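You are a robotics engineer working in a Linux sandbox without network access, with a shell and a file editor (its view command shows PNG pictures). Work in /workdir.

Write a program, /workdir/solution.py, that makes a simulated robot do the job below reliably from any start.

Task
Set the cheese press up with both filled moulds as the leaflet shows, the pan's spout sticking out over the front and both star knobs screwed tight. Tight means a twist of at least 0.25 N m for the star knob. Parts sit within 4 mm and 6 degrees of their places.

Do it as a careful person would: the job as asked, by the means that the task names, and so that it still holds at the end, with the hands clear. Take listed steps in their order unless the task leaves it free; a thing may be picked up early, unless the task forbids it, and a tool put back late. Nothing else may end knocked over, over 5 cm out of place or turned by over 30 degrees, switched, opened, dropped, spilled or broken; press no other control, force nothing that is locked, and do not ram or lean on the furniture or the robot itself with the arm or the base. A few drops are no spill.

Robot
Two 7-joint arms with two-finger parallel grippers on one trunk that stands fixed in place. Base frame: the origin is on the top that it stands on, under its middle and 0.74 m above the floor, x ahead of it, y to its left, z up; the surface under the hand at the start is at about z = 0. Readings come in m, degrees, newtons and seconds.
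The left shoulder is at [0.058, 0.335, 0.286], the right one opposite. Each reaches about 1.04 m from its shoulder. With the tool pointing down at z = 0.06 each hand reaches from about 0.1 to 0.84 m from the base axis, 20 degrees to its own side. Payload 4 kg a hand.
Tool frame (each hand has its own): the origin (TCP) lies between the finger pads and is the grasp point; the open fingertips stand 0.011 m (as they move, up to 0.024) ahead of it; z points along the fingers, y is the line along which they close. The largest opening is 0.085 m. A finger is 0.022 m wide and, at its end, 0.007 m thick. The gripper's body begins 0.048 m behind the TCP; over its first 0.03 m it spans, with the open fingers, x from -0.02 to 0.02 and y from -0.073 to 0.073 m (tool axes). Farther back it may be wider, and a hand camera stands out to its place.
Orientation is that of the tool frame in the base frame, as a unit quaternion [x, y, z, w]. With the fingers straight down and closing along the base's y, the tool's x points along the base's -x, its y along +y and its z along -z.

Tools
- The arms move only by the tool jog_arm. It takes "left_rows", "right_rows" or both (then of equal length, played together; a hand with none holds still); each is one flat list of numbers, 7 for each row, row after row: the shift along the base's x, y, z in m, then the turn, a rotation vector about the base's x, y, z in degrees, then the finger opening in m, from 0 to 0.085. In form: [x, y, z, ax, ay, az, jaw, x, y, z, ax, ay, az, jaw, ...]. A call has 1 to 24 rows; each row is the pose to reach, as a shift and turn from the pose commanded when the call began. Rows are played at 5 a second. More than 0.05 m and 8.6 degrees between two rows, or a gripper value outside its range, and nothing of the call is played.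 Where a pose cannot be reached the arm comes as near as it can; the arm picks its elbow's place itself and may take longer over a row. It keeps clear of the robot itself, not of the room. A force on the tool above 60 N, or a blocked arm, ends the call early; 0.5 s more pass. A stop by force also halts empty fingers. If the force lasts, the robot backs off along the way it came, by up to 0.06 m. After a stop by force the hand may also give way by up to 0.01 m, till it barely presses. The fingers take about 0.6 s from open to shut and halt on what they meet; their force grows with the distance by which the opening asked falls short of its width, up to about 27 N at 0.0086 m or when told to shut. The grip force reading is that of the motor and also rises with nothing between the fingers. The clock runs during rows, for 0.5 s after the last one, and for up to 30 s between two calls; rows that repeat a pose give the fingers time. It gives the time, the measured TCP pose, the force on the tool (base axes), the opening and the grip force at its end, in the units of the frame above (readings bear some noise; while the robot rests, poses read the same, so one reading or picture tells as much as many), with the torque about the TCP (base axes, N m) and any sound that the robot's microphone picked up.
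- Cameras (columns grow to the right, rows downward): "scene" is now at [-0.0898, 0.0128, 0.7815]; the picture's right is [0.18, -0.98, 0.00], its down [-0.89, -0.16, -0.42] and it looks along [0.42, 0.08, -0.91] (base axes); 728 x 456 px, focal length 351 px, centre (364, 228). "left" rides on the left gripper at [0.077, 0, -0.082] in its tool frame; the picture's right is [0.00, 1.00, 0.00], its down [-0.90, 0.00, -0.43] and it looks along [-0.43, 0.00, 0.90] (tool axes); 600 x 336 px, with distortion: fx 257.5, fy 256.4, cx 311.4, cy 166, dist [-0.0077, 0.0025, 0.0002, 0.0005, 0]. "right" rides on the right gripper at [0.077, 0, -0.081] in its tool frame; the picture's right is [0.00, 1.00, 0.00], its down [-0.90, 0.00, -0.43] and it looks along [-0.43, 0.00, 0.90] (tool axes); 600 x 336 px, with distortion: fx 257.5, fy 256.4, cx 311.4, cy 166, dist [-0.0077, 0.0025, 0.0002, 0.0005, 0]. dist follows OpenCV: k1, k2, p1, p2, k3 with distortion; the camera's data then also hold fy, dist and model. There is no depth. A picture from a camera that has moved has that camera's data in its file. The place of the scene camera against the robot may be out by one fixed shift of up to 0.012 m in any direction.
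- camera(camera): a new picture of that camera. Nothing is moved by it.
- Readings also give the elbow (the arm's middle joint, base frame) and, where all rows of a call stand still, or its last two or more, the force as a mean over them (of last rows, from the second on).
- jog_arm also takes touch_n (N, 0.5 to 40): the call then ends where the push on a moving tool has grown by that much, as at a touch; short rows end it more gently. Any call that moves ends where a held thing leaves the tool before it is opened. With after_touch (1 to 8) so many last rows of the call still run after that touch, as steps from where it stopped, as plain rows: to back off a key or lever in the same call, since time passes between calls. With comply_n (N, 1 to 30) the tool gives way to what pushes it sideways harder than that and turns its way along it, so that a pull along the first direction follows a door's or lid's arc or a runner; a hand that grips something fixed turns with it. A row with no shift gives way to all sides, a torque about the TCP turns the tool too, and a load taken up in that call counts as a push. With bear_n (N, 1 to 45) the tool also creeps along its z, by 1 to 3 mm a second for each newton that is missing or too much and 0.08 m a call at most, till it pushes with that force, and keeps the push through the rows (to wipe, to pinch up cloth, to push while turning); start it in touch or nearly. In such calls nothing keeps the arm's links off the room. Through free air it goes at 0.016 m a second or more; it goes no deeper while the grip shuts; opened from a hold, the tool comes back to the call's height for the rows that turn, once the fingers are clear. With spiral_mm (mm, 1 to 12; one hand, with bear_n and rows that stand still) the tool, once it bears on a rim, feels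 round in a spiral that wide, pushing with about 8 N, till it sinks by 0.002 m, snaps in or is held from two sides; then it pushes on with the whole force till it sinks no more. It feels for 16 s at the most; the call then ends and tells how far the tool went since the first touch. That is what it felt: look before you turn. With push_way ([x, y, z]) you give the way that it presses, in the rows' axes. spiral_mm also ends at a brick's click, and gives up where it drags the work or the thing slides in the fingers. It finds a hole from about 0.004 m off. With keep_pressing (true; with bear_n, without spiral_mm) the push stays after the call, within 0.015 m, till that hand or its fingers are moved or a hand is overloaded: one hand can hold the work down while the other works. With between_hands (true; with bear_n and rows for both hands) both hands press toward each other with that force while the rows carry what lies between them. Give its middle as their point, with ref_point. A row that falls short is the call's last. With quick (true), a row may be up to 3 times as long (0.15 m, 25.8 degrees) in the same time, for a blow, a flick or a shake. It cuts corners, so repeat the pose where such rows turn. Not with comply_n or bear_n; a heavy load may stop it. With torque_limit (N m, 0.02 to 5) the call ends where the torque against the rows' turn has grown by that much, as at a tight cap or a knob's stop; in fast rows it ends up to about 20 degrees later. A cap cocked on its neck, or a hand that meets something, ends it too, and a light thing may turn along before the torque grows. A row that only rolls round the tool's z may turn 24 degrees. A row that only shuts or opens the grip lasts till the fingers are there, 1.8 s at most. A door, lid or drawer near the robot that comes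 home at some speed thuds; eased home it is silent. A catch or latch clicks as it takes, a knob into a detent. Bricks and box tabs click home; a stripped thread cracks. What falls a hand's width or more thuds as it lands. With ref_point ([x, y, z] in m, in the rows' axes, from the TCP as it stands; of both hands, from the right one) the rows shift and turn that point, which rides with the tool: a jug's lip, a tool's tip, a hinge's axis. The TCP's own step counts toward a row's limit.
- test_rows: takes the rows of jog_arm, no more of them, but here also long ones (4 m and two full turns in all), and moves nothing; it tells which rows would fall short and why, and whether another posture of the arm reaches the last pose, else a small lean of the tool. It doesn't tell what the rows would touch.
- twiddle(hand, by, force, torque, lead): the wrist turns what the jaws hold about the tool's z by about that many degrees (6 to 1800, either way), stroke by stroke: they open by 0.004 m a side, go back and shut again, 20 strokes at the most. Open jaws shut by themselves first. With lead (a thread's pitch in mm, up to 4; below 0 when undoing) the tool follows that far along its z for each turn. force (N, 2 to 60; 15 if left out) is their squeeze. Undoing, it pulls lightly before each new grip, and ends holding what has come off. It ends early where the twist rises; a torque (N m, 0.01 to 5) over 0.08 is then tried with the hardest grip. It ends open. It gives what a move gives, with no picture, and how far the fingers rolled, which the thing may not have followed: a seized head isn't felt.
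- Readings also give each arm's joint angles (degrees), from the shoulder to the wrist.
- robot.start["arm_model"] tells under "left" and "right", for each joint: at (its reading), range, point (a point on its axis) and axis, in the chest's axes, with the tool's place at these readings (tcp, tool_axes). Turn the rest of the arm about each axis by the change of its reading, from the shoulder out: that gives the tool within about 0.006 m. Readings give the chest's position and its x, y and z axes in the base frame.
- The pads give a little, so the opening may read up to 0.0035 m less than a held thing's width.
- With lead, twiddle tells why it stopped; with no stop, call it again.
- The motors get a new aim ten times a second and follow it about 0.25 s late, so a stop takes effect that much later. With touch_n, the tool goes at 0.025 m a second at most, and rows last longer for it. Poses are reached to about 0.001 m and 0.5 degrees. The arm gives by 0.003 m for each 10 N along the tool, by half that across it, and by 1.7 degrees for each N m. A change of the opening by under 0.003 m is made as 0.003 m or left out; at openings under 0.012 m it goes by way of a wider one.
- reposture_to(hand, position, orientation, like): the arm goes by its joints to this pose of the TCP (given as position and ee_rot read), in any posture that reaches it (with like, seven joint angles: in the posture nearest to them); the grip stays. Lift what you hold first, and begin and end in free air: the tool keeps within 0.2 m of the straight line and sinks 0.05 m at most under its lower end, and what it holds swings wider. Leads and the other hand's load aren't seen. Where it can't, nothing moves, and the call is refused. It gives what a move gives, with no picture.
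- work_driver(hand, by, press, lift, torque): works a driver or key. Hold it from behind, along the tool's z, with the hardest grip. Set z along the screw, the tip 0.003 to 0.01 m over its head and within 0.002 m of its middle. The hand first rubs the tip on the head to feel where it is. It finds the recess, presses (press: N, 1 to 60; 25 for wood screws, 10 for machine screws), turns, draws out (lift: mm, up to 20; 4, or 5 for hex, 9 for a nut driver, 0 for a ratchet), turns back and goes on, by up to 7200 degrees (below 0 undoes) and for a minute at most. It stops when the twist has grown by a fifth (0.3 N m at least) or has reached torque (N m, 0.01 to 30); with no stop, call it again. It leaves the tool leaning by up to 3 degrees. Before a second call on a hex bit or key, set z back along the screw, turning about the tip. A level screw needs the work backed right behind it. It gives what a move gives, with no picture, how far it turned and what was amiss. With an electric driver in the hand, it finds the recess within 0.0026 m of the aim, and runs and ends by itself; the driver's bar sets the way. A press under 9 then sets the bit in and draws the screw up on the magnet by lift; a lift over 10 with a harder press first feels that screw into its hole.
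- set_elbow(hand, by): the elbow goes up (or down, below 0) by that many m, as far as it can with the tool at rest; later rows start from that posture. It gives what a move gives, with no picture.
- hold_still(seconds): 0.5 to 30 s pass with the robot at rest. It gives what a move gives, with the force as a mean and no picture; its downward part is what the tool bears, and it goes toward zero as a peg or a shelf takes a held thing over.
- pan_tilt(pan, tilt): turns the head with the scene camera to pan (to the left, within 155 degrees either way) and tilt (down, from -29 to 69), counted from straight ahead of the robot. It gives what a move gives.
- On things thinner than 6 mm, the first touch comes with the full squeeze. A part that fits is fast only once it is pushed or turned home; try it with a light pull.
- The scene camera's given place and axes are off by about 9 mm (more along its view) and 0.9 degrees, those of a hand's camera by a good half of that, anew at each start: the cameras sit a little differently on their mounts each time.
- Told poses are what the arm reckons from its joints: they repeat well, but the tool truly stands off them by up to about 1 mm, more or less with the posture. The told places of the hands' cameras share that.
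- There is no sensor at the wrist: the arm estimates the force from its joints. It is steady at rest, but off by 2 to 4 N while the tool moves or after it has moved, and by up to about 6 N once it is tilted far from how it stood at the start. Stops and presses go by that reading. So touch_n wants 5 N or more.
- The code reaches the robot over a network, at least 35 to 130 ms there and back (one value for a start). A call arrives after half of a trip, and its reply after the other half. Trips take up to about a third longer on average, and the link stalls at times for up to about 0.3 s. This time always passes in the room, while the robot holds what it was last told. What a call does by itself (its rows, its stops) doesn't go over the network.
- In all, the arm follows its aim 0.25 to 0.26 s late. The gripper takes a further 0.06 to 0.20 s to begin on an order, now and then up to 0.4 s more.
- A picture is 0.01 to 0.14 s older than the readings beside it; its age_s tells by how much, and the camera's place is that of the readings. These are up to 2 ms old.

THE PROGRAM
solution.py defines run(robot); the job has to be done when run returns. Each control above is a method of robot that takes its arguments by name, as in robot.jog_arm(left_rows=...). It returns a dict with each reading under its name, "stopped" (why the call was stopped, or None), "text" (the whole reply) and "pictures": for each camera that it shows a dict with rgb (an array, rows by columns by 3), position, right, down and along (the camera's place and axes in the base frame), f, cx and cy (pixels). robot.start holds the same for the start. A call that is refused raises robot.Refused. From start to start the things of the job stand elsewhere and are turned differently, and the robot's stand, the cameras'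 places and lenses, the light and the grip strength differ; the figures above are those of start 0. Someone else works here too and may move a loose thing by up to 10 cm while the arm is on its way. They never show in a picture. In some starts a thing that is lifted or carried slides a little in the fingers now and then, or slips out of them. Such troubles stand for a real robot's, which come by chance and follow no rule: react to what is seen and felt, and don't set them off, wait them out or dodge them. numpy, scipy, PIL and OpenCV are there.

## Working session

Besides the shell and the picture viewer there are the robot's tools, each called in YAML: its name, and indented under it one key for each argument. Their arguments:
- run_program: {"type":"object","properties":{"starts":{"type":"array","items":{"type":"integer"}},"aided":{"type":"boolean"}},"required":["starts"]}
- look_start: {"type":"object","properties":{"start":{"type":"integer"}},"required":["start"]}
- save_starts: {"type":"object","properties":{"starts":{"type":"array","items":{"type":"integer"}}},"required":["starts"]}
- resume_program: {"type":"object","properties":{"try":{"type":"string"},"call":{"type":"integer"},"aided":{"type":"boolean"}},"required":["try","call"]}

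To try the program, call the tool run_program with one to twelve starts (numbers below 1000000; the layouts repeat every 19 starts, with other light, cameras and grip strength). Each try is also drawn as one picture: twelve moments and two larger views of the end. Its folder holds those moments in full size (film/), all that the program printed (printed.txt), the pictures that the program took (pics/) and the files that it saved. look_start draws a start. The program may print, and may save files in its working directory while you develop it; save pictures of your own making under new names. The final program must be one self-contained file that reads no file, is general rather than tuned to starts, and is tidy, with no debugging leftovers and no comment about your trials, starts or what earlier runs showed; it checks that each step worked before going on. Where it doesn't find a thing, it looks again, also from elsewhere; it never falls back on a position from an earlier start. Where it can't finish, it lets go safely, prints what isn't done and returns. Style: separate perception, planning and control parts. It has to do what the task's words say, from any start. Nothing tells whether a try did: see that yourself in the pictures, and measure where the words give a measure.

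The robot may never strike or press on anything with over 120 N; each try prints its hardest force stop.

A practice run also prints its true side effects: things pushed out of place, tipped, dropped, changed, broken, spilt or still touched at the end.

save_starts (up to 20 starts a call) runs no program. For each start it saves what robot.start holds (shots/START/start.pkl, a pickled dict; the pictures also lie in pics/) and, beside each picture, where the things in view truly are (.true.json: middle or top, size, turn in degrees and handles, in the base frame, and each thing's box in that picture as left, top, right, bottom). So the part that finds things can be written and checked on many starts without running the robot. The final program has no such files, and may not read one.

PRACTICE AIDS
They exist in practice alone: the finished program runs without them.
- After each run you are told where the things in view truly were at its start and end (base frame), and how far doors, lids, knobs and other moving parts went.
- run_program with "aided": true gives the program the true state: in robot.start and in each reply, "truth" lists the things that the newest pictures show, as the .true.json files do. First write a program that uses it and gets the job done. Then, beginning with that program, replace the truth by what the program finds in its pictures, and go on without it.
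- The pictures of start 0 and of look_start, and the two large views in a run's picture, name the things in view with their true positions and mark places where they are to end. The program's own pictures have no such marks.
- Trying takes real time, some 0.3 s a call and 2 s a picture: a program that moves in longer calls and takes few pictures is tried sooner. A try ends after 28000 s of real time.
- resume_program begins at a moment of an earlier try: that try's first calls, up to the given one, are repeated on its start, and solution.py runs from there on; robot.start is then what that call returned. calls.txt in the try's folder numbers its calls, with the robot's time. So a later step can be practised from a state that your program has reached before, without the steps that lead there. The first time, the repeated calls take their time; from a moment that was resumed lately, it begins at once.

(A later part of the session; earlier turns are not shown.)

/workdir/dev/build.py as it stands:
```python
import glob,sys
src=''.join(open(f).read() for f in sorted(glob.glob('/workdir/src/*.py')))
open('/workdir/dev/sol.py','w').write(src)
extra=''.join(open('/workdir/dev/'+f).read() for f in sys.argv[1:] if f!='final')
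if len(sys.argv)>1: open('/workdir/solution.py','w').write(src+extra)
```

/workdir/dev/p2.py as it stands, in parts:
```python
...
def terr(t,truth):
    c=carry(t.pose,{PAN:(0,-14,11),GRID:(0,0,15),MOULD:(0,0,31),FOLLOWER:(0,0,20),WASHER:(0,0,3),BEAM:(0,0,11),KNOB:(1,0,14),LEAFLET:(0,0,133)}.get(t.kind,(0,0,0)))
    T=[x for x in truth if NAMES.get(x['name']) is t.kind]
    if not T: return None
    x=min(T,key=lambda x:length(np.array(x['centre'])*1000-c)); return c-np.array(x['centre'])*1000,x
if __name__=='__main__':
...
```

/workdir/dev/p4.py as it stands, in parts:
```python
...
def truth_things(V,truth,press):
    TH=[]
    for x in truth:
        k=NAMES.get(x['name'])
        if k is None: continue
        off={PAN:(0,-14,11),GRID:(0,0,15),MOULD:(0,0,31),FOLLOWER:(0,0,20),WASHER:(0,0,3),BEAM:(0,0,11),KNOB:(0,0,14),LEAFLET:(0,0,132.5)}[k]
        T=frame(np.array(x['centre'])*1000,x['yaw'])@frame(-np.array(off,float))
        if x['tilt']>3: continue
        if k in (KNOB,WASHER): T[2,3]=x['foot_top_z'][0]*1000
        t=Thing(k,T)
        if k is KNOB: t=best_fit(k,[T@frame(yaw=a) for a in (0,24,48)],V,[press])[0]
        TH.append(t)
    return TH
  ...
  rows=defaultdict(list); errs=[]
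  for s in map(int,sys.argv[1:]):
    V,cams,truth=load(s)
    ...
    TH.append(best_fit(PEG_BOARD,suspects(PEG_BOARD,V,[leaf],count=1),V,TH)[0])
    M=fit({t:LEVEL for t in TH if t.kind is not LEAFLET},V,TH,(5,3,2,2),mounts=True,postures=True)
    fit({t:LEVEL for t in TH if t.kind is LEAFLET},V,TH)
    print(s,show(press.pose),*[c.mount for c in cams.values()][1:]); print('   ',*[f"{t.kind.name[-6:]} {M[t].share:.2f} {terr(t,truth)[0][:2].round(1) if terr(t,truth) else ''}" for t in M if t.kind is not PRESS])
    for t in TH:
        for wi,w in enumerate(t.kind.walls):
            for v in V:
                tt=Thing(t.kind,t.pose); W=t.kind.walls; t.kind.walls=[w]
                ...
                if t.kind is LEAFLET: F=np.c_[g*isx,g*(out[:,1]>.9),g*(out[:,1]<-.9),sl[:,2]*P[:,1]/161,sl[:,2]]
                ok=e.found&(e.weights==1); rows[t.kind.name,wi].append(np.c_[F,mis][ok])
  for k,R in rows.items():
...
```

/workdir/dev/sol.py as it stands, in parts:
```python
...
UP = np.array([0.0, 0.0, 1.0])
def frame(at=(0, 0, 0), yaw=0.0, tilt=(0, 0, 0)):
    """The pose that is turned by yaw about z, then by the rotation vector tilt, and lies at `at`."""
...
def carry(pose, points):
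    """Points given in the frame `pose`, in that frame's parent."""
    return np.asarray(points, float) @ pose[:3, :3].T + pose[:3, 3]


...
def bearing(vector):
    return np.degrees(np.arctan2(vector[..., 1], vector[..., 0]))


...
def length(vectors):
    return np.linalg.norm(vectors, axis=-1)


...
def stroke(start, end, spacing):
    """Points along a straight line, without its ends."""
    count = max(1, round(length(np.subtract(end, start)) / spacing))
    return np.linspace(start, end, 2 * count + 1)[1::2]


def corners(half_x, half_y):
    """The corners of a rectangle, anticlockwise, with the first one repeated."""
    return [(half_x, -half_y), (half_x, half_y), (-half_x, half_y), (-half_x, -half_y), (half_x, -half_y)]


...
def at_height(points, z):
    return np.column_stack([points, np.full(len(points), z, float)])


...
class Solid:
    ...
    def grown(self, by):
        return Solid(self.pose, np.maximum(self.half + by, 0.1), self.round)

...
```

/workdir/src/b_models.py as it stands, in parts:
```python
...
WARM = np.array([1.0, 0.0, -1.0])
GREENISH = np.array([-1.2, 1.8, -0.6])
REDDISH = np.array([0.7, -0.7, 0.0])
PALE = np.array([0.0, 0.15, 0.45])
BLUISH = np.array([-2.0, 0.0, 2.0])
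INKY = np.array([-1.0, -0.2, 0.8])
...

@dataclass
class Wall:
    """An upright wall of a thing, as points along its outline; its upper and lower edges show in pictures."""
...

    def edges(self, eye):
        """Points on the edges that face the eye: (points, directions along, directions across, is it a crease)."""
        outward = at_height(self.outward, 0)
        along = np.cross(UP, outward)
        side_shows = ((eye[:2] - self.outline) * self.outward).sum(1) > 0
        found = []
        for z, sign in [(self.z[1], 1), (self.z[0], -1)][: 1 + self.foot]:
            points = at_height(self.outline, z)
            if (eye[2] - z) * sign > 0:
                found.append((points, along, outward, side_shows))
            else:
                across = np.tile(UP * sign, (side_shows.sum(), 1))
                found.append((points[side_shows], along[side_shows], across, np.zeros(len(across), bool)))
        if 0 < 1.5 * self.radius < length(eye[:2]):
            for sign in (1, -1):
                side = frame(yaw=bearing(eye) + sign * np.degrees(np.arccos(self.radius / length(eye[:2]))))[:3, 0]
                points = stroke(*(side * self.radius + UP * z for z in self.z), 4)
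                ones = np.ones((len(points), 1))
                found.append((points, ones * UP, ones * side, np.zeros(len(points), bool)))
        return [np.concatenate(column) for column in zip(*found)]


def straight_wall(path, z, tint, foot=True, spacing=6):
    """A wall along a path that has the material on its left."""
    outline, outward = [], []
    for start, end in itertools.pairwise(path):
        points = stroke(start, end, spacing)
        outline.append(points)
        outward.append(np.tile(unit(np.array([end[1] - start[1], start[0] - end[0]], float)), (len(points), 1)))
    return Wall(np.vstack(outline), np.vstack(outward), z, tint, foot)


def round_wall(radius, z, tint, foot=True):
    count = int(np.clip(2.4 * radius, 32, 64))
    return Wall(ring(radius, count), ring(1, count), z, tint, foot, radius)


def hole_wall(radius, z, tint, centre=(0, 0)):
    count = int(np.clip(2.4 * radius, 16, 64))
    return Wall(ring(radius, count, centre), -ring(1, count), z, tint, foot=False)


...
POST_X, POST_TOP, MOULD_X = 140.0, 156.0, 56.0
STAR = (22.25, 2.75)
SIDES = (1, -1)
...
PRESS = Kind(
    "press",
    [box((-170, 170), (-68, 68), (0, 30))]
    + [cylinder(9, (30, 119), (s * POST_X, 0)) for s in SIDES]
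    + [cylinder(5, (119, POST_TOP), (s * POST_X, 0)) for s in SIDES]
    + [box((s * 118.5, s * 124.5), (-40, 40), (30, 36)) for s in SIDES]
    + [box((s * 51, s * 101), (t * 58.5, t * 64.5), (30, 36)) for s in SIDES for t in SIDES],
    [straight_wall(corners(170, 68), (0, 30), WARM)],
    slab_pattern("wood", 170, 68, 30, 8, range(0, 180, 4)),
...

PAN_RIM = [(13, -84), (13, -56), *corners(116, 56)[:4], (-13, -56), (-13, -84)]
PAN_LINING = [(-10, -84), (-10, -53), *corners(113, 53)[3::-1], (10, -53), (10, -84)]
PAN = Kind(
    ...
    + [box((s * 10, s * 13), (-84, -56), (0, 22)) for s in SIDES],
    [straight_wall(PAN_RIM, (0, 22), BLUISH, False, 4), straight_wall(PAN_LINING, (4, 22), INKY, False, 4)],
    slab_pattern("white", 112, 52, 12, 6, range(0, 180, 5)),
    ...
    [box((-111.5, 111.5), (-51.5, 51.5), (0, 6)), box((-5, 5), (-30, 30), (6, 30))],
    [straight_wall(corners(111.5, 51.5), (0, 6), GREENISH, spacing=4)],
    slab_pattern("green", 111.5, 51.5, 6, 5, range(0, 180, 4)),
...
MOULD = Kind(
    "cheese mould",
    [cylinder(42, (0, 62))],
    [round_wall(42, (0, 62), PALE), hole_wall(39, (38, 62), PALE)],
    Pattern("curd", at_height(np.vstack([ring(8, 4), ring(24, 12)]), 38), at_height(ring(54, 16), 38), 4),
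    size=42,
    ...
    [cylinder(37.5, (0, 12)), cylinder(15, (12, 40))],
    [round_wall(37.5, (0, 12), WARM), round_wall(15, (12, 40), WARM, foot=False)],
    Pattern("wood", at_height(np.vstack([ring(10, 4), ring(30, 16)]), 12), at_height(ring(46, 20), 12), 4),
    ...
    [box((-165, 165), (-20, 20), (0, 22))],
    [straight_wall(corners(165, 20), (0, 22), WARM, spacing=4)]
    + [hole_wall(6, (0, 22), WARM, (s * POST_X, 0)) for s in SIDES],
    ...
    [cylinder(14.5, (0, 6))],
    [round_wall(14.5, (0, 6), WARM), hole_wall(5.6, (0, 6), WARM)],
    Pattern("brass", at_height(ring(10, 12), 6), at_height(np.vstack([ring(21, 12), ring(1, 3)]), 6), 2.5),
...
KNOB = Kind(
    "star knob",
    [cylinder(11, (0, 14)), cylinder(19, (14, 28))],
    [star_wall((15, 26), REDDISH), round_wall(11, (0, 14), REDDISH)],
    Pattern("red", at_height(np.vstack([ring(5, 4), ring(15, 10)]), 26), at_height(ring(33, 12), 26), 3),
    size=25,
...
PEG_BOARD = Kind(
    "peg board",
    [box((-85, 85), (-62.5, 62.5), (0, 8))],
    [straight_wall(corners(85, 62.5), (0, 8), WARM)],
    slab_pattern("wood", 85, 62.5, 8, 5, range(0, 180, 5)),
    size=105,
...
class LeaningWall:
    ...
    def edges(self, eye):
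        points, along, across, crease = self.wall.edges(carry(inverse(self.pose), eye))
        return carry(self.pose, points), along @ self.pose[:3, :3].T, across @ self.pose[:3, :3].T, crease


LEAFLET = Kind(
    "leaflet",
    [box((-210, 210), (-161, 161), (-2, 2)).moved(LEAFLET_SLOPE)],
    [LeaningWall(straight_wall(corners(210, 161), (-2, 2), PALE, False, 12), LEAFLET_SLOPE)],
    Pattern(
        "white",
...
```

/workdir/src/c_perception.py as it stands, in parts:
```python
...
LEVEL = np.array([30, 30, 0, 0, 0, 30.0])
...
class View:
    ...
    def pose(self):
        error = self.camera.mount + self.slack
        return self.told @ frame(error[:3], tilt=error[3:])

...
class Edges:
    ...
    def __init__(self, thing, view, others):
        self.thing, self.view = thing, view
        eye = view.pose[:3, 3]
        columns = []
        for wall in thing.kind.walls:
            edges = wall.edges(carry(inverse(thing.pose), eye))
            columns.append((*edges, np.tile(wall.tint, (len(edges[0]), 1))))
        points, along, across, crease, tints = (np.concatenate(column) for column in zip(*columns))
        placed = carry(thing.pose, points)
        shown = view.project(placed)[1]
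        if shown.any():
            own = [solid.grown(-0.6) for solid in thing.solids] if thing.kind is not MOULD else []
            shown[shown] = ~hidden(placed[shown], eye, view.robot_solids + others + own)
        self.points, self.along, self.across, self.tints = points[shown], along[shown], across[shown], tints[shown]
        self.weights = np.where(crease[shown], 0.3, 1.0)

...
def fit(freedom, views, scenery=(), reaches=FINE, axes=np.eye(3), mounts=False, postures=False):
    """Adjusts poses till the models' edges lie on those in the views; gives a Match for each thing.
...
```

```bash
cd /workdir; python - <<'E'
p='src/b_models.py'; s=open(p).read()
old=s[s.index("    def edges(self, eye):\n        \"\"\"Points on the edges"):s.index("def straight_wall")]
new='''    def edges(self, eye):
        """Points on the edges that show to the eye, the directions along and across them, and their weights."""
        outward = at_height(self.outward, 0)
        along = np.cross(UP, outward)
        side_shows = ((eye[:2] - self.outline) * self.outward).sum(1) > 0
        found = []
        for z, sign in [(self.z[1], 1), (self.z[0], -1)][: 1 + self.foot]:
            points = at_height(self.outline, z)
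            if (eye[2] - z) * sign > 0:
                found.append((points, along, outward, np.where(side_shows, CREASE_WEIGHT, 1.0)))
            else:
                ones = np.ones(side_shows.sum())
                found.append((points[side_shows], along[side_shows], np.outer(ones, UP * sign), ones * FOOT_WEIGHT))
        if 0 < 1.5 * self.radius < length(eye[:2]):
            for sign in (1, -1):
                side = frame(yaw=bearing(eye) + sign * np.degrees(np.arccos(self.radius / length(eye[:2]))))[:3, 0]
                points = stroke(*(side * self.radius + UP * z for z in self.z), 4)
                ones = np.ones(len(points))
                found.append((points, np.outer(ones, UP), np.outer(ones, side), ones))
        return [np.concatenate(column) for column in zip(*found)]


'''
s=s.replace(old,new)
s=s.replace('''@dataclass
class Wall:''','''# Creases and the shaded edges at a thing's foot are less sharp than the outline of its top.
CREASE_WEIGHT, FOOT_WEIGHT = 0.3, 0.45


@dataclass
class Wall:''')
s=s.replace("points, along, across, crease = self.wall","points, along, across, weights = self.wall").replace("across @ self.pose[:3, :3].T, crease","across @ self.pose[:3, :3].T, weights")
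s=s.replace("corners(170, 68), (0, 30), WARM","corners(170, 68), (1.2, 29.6), WARM")
s=s.replace("[straight_wall(PAN_RIM, (0, 22), BLUISH, False, 4), straight_wall(PAN_LINING, (4, 22), INKY, False, 4)]","[straight_wall(PAN_LINING, (4, 22), INKY, False, 3)]")
s=s.replace("PAN_RIM = [(13, -84), (13, -56), *corners(116, 56)[:4], (-13, -56), (-13, -84)]\n","")
s=s.replace("corners(111.5, 51.5), (0, 6), GREENISH","corners(111.5, 51.5), (2.5, 6), GREENISH")
s=s.replace("round_wall(42, (0, 62), PALE)","round_wall(42.2, (1.5, 62), PALE)")
s=s.replace("round_wall(37.5, (0, 12), WARM), round_wall(15, (12, 40), WARM, foot=False)","round_wall(37.5, (2, 11.6), WARM), round_wall(14.5, (12, 39.6), WARM, foot=False)")
s=s.replace("corners(165, 20), (0, 22), WARM","corners(165, 20), (0.6, 21.9), WARM")
s=s.replace("round_wall(14.5, (0, 6), WARM), hole_wall(5.6, (0, 6), WARM)","round_wall(14.8, (2.5, 5.8), WARM), hole_wall(5.5, (0, 5.5), WARM)")
s=s.replace("STAR = (22.25, 2.75)","STAR = (21.6, 2.4)").replace("round_wall(11, (0, 14), REDDISH)","round_wall(11, (1, 14), REDDISH)")
s=s.replace("corners(85, 62.5), (0, 8), WARM","corners(85, 62.5), (2, 8), WARM")
open(p,'w').write(s)
p='src/c_perception.py'; s=open(p).read()
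s=s.replace("points, along, across, crease, tints =","points, along, across, weights, tints =").replace("self.weights = np.where(crease[shown], 0.3, 1.0)","self.weights = weights[shown]")
s=s.replace("own = [solid.grown(-0.6) for solid in thing.solids] if thing.kind is not MOULD else []","own = [solid.grown(-1.0) for solid in thing.solids] if thing.kind is not MOULD else []")
open(p,'w').write(s)
p='dev/p4.py'; s=open(p).read()
s=s.replace("e.weights==1","e.weights>0.4")
s=s.replace("    M=fit({t:LEVEL for t in TH if t.kind is not LEAFLET}","    T0={t:t.pose.copy() for t in TH}\n    M=fit({t:LEVEL for t in TH if t.kind is not LEAFLET}")
s=s.replace("    for t in TH:\n        for wi","    for t in TH:\n        if t.kind not in (PRESS,PEG_BOARD,LEAFLET,KNOB) and '-t' in sys.argv: t.pose[:3,3]=T0[t][:3,3]\n        for wi")
s=s.replace("map(int,sys.argv[1:])","[int(a) for a in sys.argv[1:] if a!='-t']")
open(p,'w').write(s)
p='dev/p2.py'; s=open(p).read()
s=s.replace("KNOB:(1,0,14)","KNOB:(0,0,14)").replace("return c-np.array(x['centre'])*1000,x","return c-np.array(x['centre'])*1000-(carry(frame(yaw=x['yaw']),(0,2,0)) if t.kind is KNOB else 0),x")
open(p,'w').write(s)
E
python dev/build.py; python dev/p4.py -t 1 3 4 10 12 2 8 9 | grep -v '^[0-9]'
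```

```text
    ey pan 0.85 [ 0.6 -0.3] g grid 0.95 [0.2 0.4]  mould 0.90 [-0.1 -1.5] llower 0.71 [ 1.5 -1.6] washer 0.93 [ 1.2 -1.5]  mould 0.90 [ 0.2 -1.7] llower 0.69 [ 1.1 -1.5] washer 0.97 [1.1 0.3] beam 0.86 [0.9 0.3] r knob 0.85 [0.6 0. ] r knob 0.85 [ 0.6 -0.4]  board 0.91 
    ey pan 0.89 [-0.2  0.4] g grid 0.94 [0.6 1. ]  mould 0.76 [-0.6 -0.9] llower 0.67 [ 0.5 -0.9] washer 0.88 [2. 1.]  mould 0.85 [-0.3 -1.8] llower 0.69 [ 1.4 -2.1] washer 0.96 [0.7 0.2] beam 0.88 [1.7 0.7] r knob 0.84 [ 0.4 -0.4] r knob 0.81 [-0.5 -0.5]  board 0.90 
    ey pan 0.88 [1.6 1. ] g grid 0.93 [1.4 0.6]  mould 0.95 [-0.2 -0.3] llower 0.68 [-0.1 -0.2] washer 0.95 [1.2 0. ]  mould 0.96 [-0.3 -0.9] llower 0.71 [ 0.9 -1.2] beam 0.95 [ 1.6 -0. ] r knob 0.85 [0.2 0.2] r knob 0.84 [ 0.5 -1.3] washer 0.94 [-0.3 -0.6]  board 0.93 
    ey pan 0.91 [-0.5  0.6] g grid 0.96 [0.2 0.4]  mould 0.88 [-1.1 -0.8] llower 0.73 [ 0.2 -1.3] washer 0.94 [ 0.4 -0.1]  mould 0.89 [ 0.  -1.9] llower 0.74 [ 0.8 -0.9] washer 0.96 [ 0.4 -0.2] beam 0.90 [0.9 0.5] r knob 0.83 [-0.3 -0.5] r knob 0.81 [-0.  -0.2]  board 0.92 
    ey pan 0.88 [1.  1.2] g grid 0.97 [0.7 0.8]  mould 0.94 [ 0.7 -0.2] llower 0.65 [ 0.5 -1.3] washer 0.29 [-0.4  0.7]  mould 0.85 [-0.7 -1.3] llower 0.64 [ 1.  -1.2] beam 0.89 [1.7 0.9] r knob 0.85 [ 0.4 -0. ] r knob 0.85 [ 1.2 -0.5]  board 0.88 
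    ey pan 0.82 [-0.4  1.1] g grid 0.89 [-0.   1.5]  mould 0.93 [-1.  -0.2] llower 0.75 [0.4 0.2] washer 0.95 [-0.8  0.1]  mould 0.94 [ 0.1 -0.1] llower 0.72 [ 0.8 -0.8] beam 0.96 [0.7 0.9] r knob 0.83 [-0.7  1. ] r knob 0.86 [-0.9  0.2]  board 0.91 
    ey pan 0.89 [1.1 1.9] g grid 0.94 [1.2 1.4]  mould 0.92 [-0.4 -0.2] llower 0.76 [ 0.8 -0.1] washer 0.97 [-0.3  0.6]  mould 0.91 [-0.4 -0.4] llower 0.81 [ 0.3 -0.4] washer 0.96 [0.6 0.4] beam 0.85 [2.4 1.2] r knob 0.82 [-0.1  0.4] r knob 0.82 [0.2 0.3]  board 0.91 
    ey pan 0.90 [-0.5  0.6] g grid 0.95 [-0.   0.5]  mould 0.89 [-0.8 -1.1] llower 0.71 [ 0.1 -1.3] washer 0.96 [0.2 0.2]  mould 0.84 [-1.1 -1.3] llower 0.70 [ 0.  -1.3] washer 0.96 [ 0.9 -0.4] beam 0.91 [1. 1.] r knob 0.86 [-0.3 -0.5] r knob 0.85 [-0.4  0.2]  board 0.93 
('press', 0) 12722 dx,dy/r,ztop,zbot,px [ 0.17  0.04 -0.19  0.8  -0.08] med 0.17 -> 0.14
('whey pan', 0) 4261 dx,dy/r,ztop,zbot,px [ 1.74  1.28 -0.06  0.   -0.69] med 0.65 -> 0.47
('draining grid', 0) 7604 dx,dy/r,ztop,zbot,px [-0.39 -0.37  1.29  1.43  0.07] med 0.5 -> 0.36
('cheese mould', 0) 6519 dx,dy/r,ztop,zbot,px [ 0.   -0.03  0.95  1.32  0.1 ] med 0.44 -> 0.37
('cheese mould', 1) 1994 dx,dy/r,ztop,zbot,px [ 0.   -0.03  0.43  0.    0.42] med 0.59 -> 0.4
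('follower', 0) 7409 dx,dy/r,ztop,zbot,px [ 0.    0.09  1.07  1.67 -0.14] med 0.53 -> 0.43
('follower', 1) 1498 dx,dy/r,ztop,zbot,px [ 0.    0.27  1.49  0.   -0.51] med 0.73 -> 0.6
('washer', 0) 4544 dx,dy/r,ztop,zbot,px [ 0.    0.11  0.95  1.53 -0.18] med 0.44 -> 0.33
('washer', 1) 948 dx,dy/r,ztop,zbot,px [0.   0.37 0.29 0.   0.1 ] med 0.46 -> 0.32
('beam', 0) 8616 dx,dy/r,ztop,zbot,px [-0.36 -0.01  1.7   1.09 -0.05] med 0.62 -> 0.42
('beam', 1) 399 dx,dy/r,ztop,zbot,px [0.   1.12 0.31 0.   0.15] med 0.96 -> 0.42
('beam', 2) 314 dx,dy/r,ztop,zbot,px [0.   0.55 0.47 0.   0.48] med 0.98 -> 0.3
('star knob', 0) 8950 dx,dy/r,ztop,zbot,px [ 0.01 -0.02  0.05  0.8  -0.3 ] med 0.44 -> 0.25
('star knob', 1) 1356 dx,dy/r,ztop,zbot,px [0.   0.44 0.   0.72 0.02] med 0.55 -> 0.56
('leaflet', 0) 2673 dx,dy/r,ztop,zbot,px [ 1.29  0.   -0.74  0.09  1.34] med 0.37 -> 0.22
('peg board', 0) 7466 dx,dy/r,ztop,zbot,px [-0.44  0.02  0.26  0.35 -0.06] med 0.22 -> 0.16
```

```bash
cd /workdir; sed -i 's/corners(170, 68), (1.2, 29.6), WARM/corners(170.2, 68.1), (0.5, 28.0), WARM/; s/STAR = (21.6, 2.4)/STAR = (21.3, 2.4)/; s/star_wall((15, 26), REDDISH)/star_wall((15.3, 26), REDDISH)/' src/b_models.py; python dev/build.py; python dev/p4.py -t 1 3 4 10 12 2 8 9 | grep -v '^[0-9]'
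```

```text
    ey pan 0.85 [ 1.  -0.7] g grid 0.94 [0.2 0. ]  mould 0.90 [ 0.2 -1.1] llower 0.70 [ 1.3 -1. ] washer 0.92 [ 1.2 -1. ]  mould 0.89 [ 0.4 -1.1] llower 0.68 [ 1.  -1.1] washer 0.97 [0.9 0.2] beam 0.86 [0.6 0. ] r knob 0.84 [0.3 0.1] r knob 0.84 [ 0.5 -0.2]  board 0.91 
    ey pan 0.88 [ 0.3 -0.1] g grid 0.95 [0.7 0.4]  mould 0.74 [-0.1 -0.4] llower 0.67 [ 0.3 -0.5] washer 0.88 [1.6 0.6]  mould 0.85 [-0.2 -1.2] llower 0.69 [ 1.3 -1.5] washer 0.96 [0.5 0. ] beam 0.89 [1.5 0.2] r knob 0.86 [ 0.2 -0.3] r knob 0.83 [-0.6 -0.4]  board 0.90 
    ey pan 0.88 [1.7 0.5] g grid 0.92 [1.2 0.1]  mould 0.95 [0.2 0.2] llower 0.68 [ 0.4 -0.2] washer 0.95 [ 1.  -0.1]  mould 0.96 [-0.2 -0.2] llower 0.72 [ 1.  -0.7] beam 0.96 [ 1.4 -0.4] r knob 0.86 [-0.1  0.3] r knob 0.82 [ 0.3 -0.9] washer 0.94 [ 0.2 -0.1]  board 0.93 
    ey pan 0.91 [-0.2  0.3] g grid 0.96 [0.1 0. ]  mould 0.88 [-0.9 -0.1] llower 0.74 [ 0.1 -0.8] washer 0.95 [0.2 0.1]  mould 0.90 [ 0.1 -1.1] llower 0.75 [ 0.4 -0.4] washer 0.96 [ 0.1 -0.3] beam 0.90 [0.6 0.2] r knob 0.84 [-0.6 -0.4] r knob 0.82 [-0.3 -0.1]  board 0.91 
    ey pan 0.87 [1.1 0.6] g grid 0.97 [0.7 0.3]  mould 0.94 [0.7 0.2] llower 0.65 [ 0.6 -0.7] washer 0.26 [-0.   0.4]  mould 0.85 [-0.3 -0.8] llower 0.64 [ 0.9 -0.7] beam 0.90 [1.4 0.3] r knob 0.86 [0.3 0.1] r knob 0.85 [ 1.1 -0.1]  board 0.88 
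    ey pan 0.82 [-0.2  0.7] g grid 0.89 [-0.1  1. ]  mould 0.92 [-0.6  0.2] llower 0.75 [0.3 0.6] washer 0.94 [-0.4  0.1]  mould 0.94 [0.3 0.4] llower 0.73 [ 0.8 -0.2] beam 0.96 [0.4 0.6] r knob 0.86 [-0.7  0.9] r knob 0.87 [-1.   0.3]  board 0.91 
    ey pan 0.89 [1.4 1.5] g grid 0.94 [1.1 0.9]  mould 0.91 [-0.   0.3] llower 0.75 [0.6 0.4] washer 0.97 [0.  0.8]  mould 0.91 [-0.3  0.2] llower 0.81 [0.2 0.2] washer 0.96 [0.5 0.6] beam 0.85 [2.1 0.8] r knob 0.85 [-0.3  0.3] r knob 0.82 [-0.   0.3]  board 0.91 
    ey pan 0.91 [-0.3 -0.2] g grid 0.95 [-0. -0.]  mould 0.89 [-0.3 -0.7] llower 0.71 [ 0.2 -0.9] washer 0.96 [ 0.1 -0.1]  mould 0.84 [-0.7 -0.6] llower 0.70 [-0.1 -0.9] washer 0.97 [ 0.8 -0.4] beam 0.91 [0.8 0.5] r knob 0.86 [-0.4 -0.6] r knob 0.86 [-0.5  0.1]  board 0.93 
('press', 0) 12512 dx,dy/r,ztop,zbot,px [-0.02 -0.02  0.46  1.63 -0.08] med 0.18 -> 0.14
('whey pan', 0) 4254 dx,dy/r,ztop,zbot,px [ 1.43  1.04 -0.49  0.   -0.65] med 0.59 -> 0.46
('draining grid', 0) 7668 dx,dy/r,ztop,zbot,px [-0.23 -0.29  0.79  1.03  0.02] med 0.38 -> 0.33
('cheese mould', 0) 6577 dx,dy/r,ztop,zbot,px [0.   0.06 0.37 0.78 0.03] med 0.35 -> 0.33
('cheese mould', 1) 2020 dx,dy/r,ztop,zbot,px [ 0.   -0.2  -0.26  0.    0.63] med 0.45 -> 0.34
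('follower', 0) 7418 dx,dy/r,ztop,zbot,px [ 0.    0.13  0.62  1.28 -0.18] med 0.44 -> 0.37
('follower', 1) 1535 dx,dy/r,ztop,zbot,px [ 0.    0.31  1.    0.   -0.55] med 0.6 -> 0.59
('washer', 0) 4555 dx,dy/r,ztop,zbot,px [ 0.    0.07  0.49  1.33 -0.14] med 0.39 -> 0.3
('washer', 1) 950 dx,dy/r,ztop,zbot,px [ 0.    0.21 -0.02  0.    0.19] med 0.37 -> 0.29
('beam', 0) 8628 dx,dy/r,ztop,zbot,px [-0.28 -0.03  1.22  0.78 -0.04] med 0.47 -> 0.38
('beam', 1) 399 dx,dy/r,ztop,zbot,px [0.   0.96 0.1  0.   0.16] med 0.81 -> 0.34
('beam', 2) 314 dx,dy/r,ztop,zbot,px [0.   0.5  0.13 0.   0.46] med 0.79 -> 0.26
('star knob', 0) 8914 dx,dy/r,ztop,zbot,px [ 0.02  0.2  -0.19  0.3  -0.28] med 0.31 -> 0.24
('star knob', 1) 1359 dx,dy/r,ztop,zbot,px [ 0.    0.54  0.    0.68 -0.01] med 0.56 -> 0.55
('leaflet', 0) 2679 dx,dy/r,ztop,zbot,px [ 1.16  0.   -0.7   0.24  1.42] med 0.35 -> 0.21
('peg board', 0) 7487 dx,dy/r,ztop,zbot,px [-0.67 -0.17  0.26  0.16 -0.01] med 0.27 -> 0.18
```

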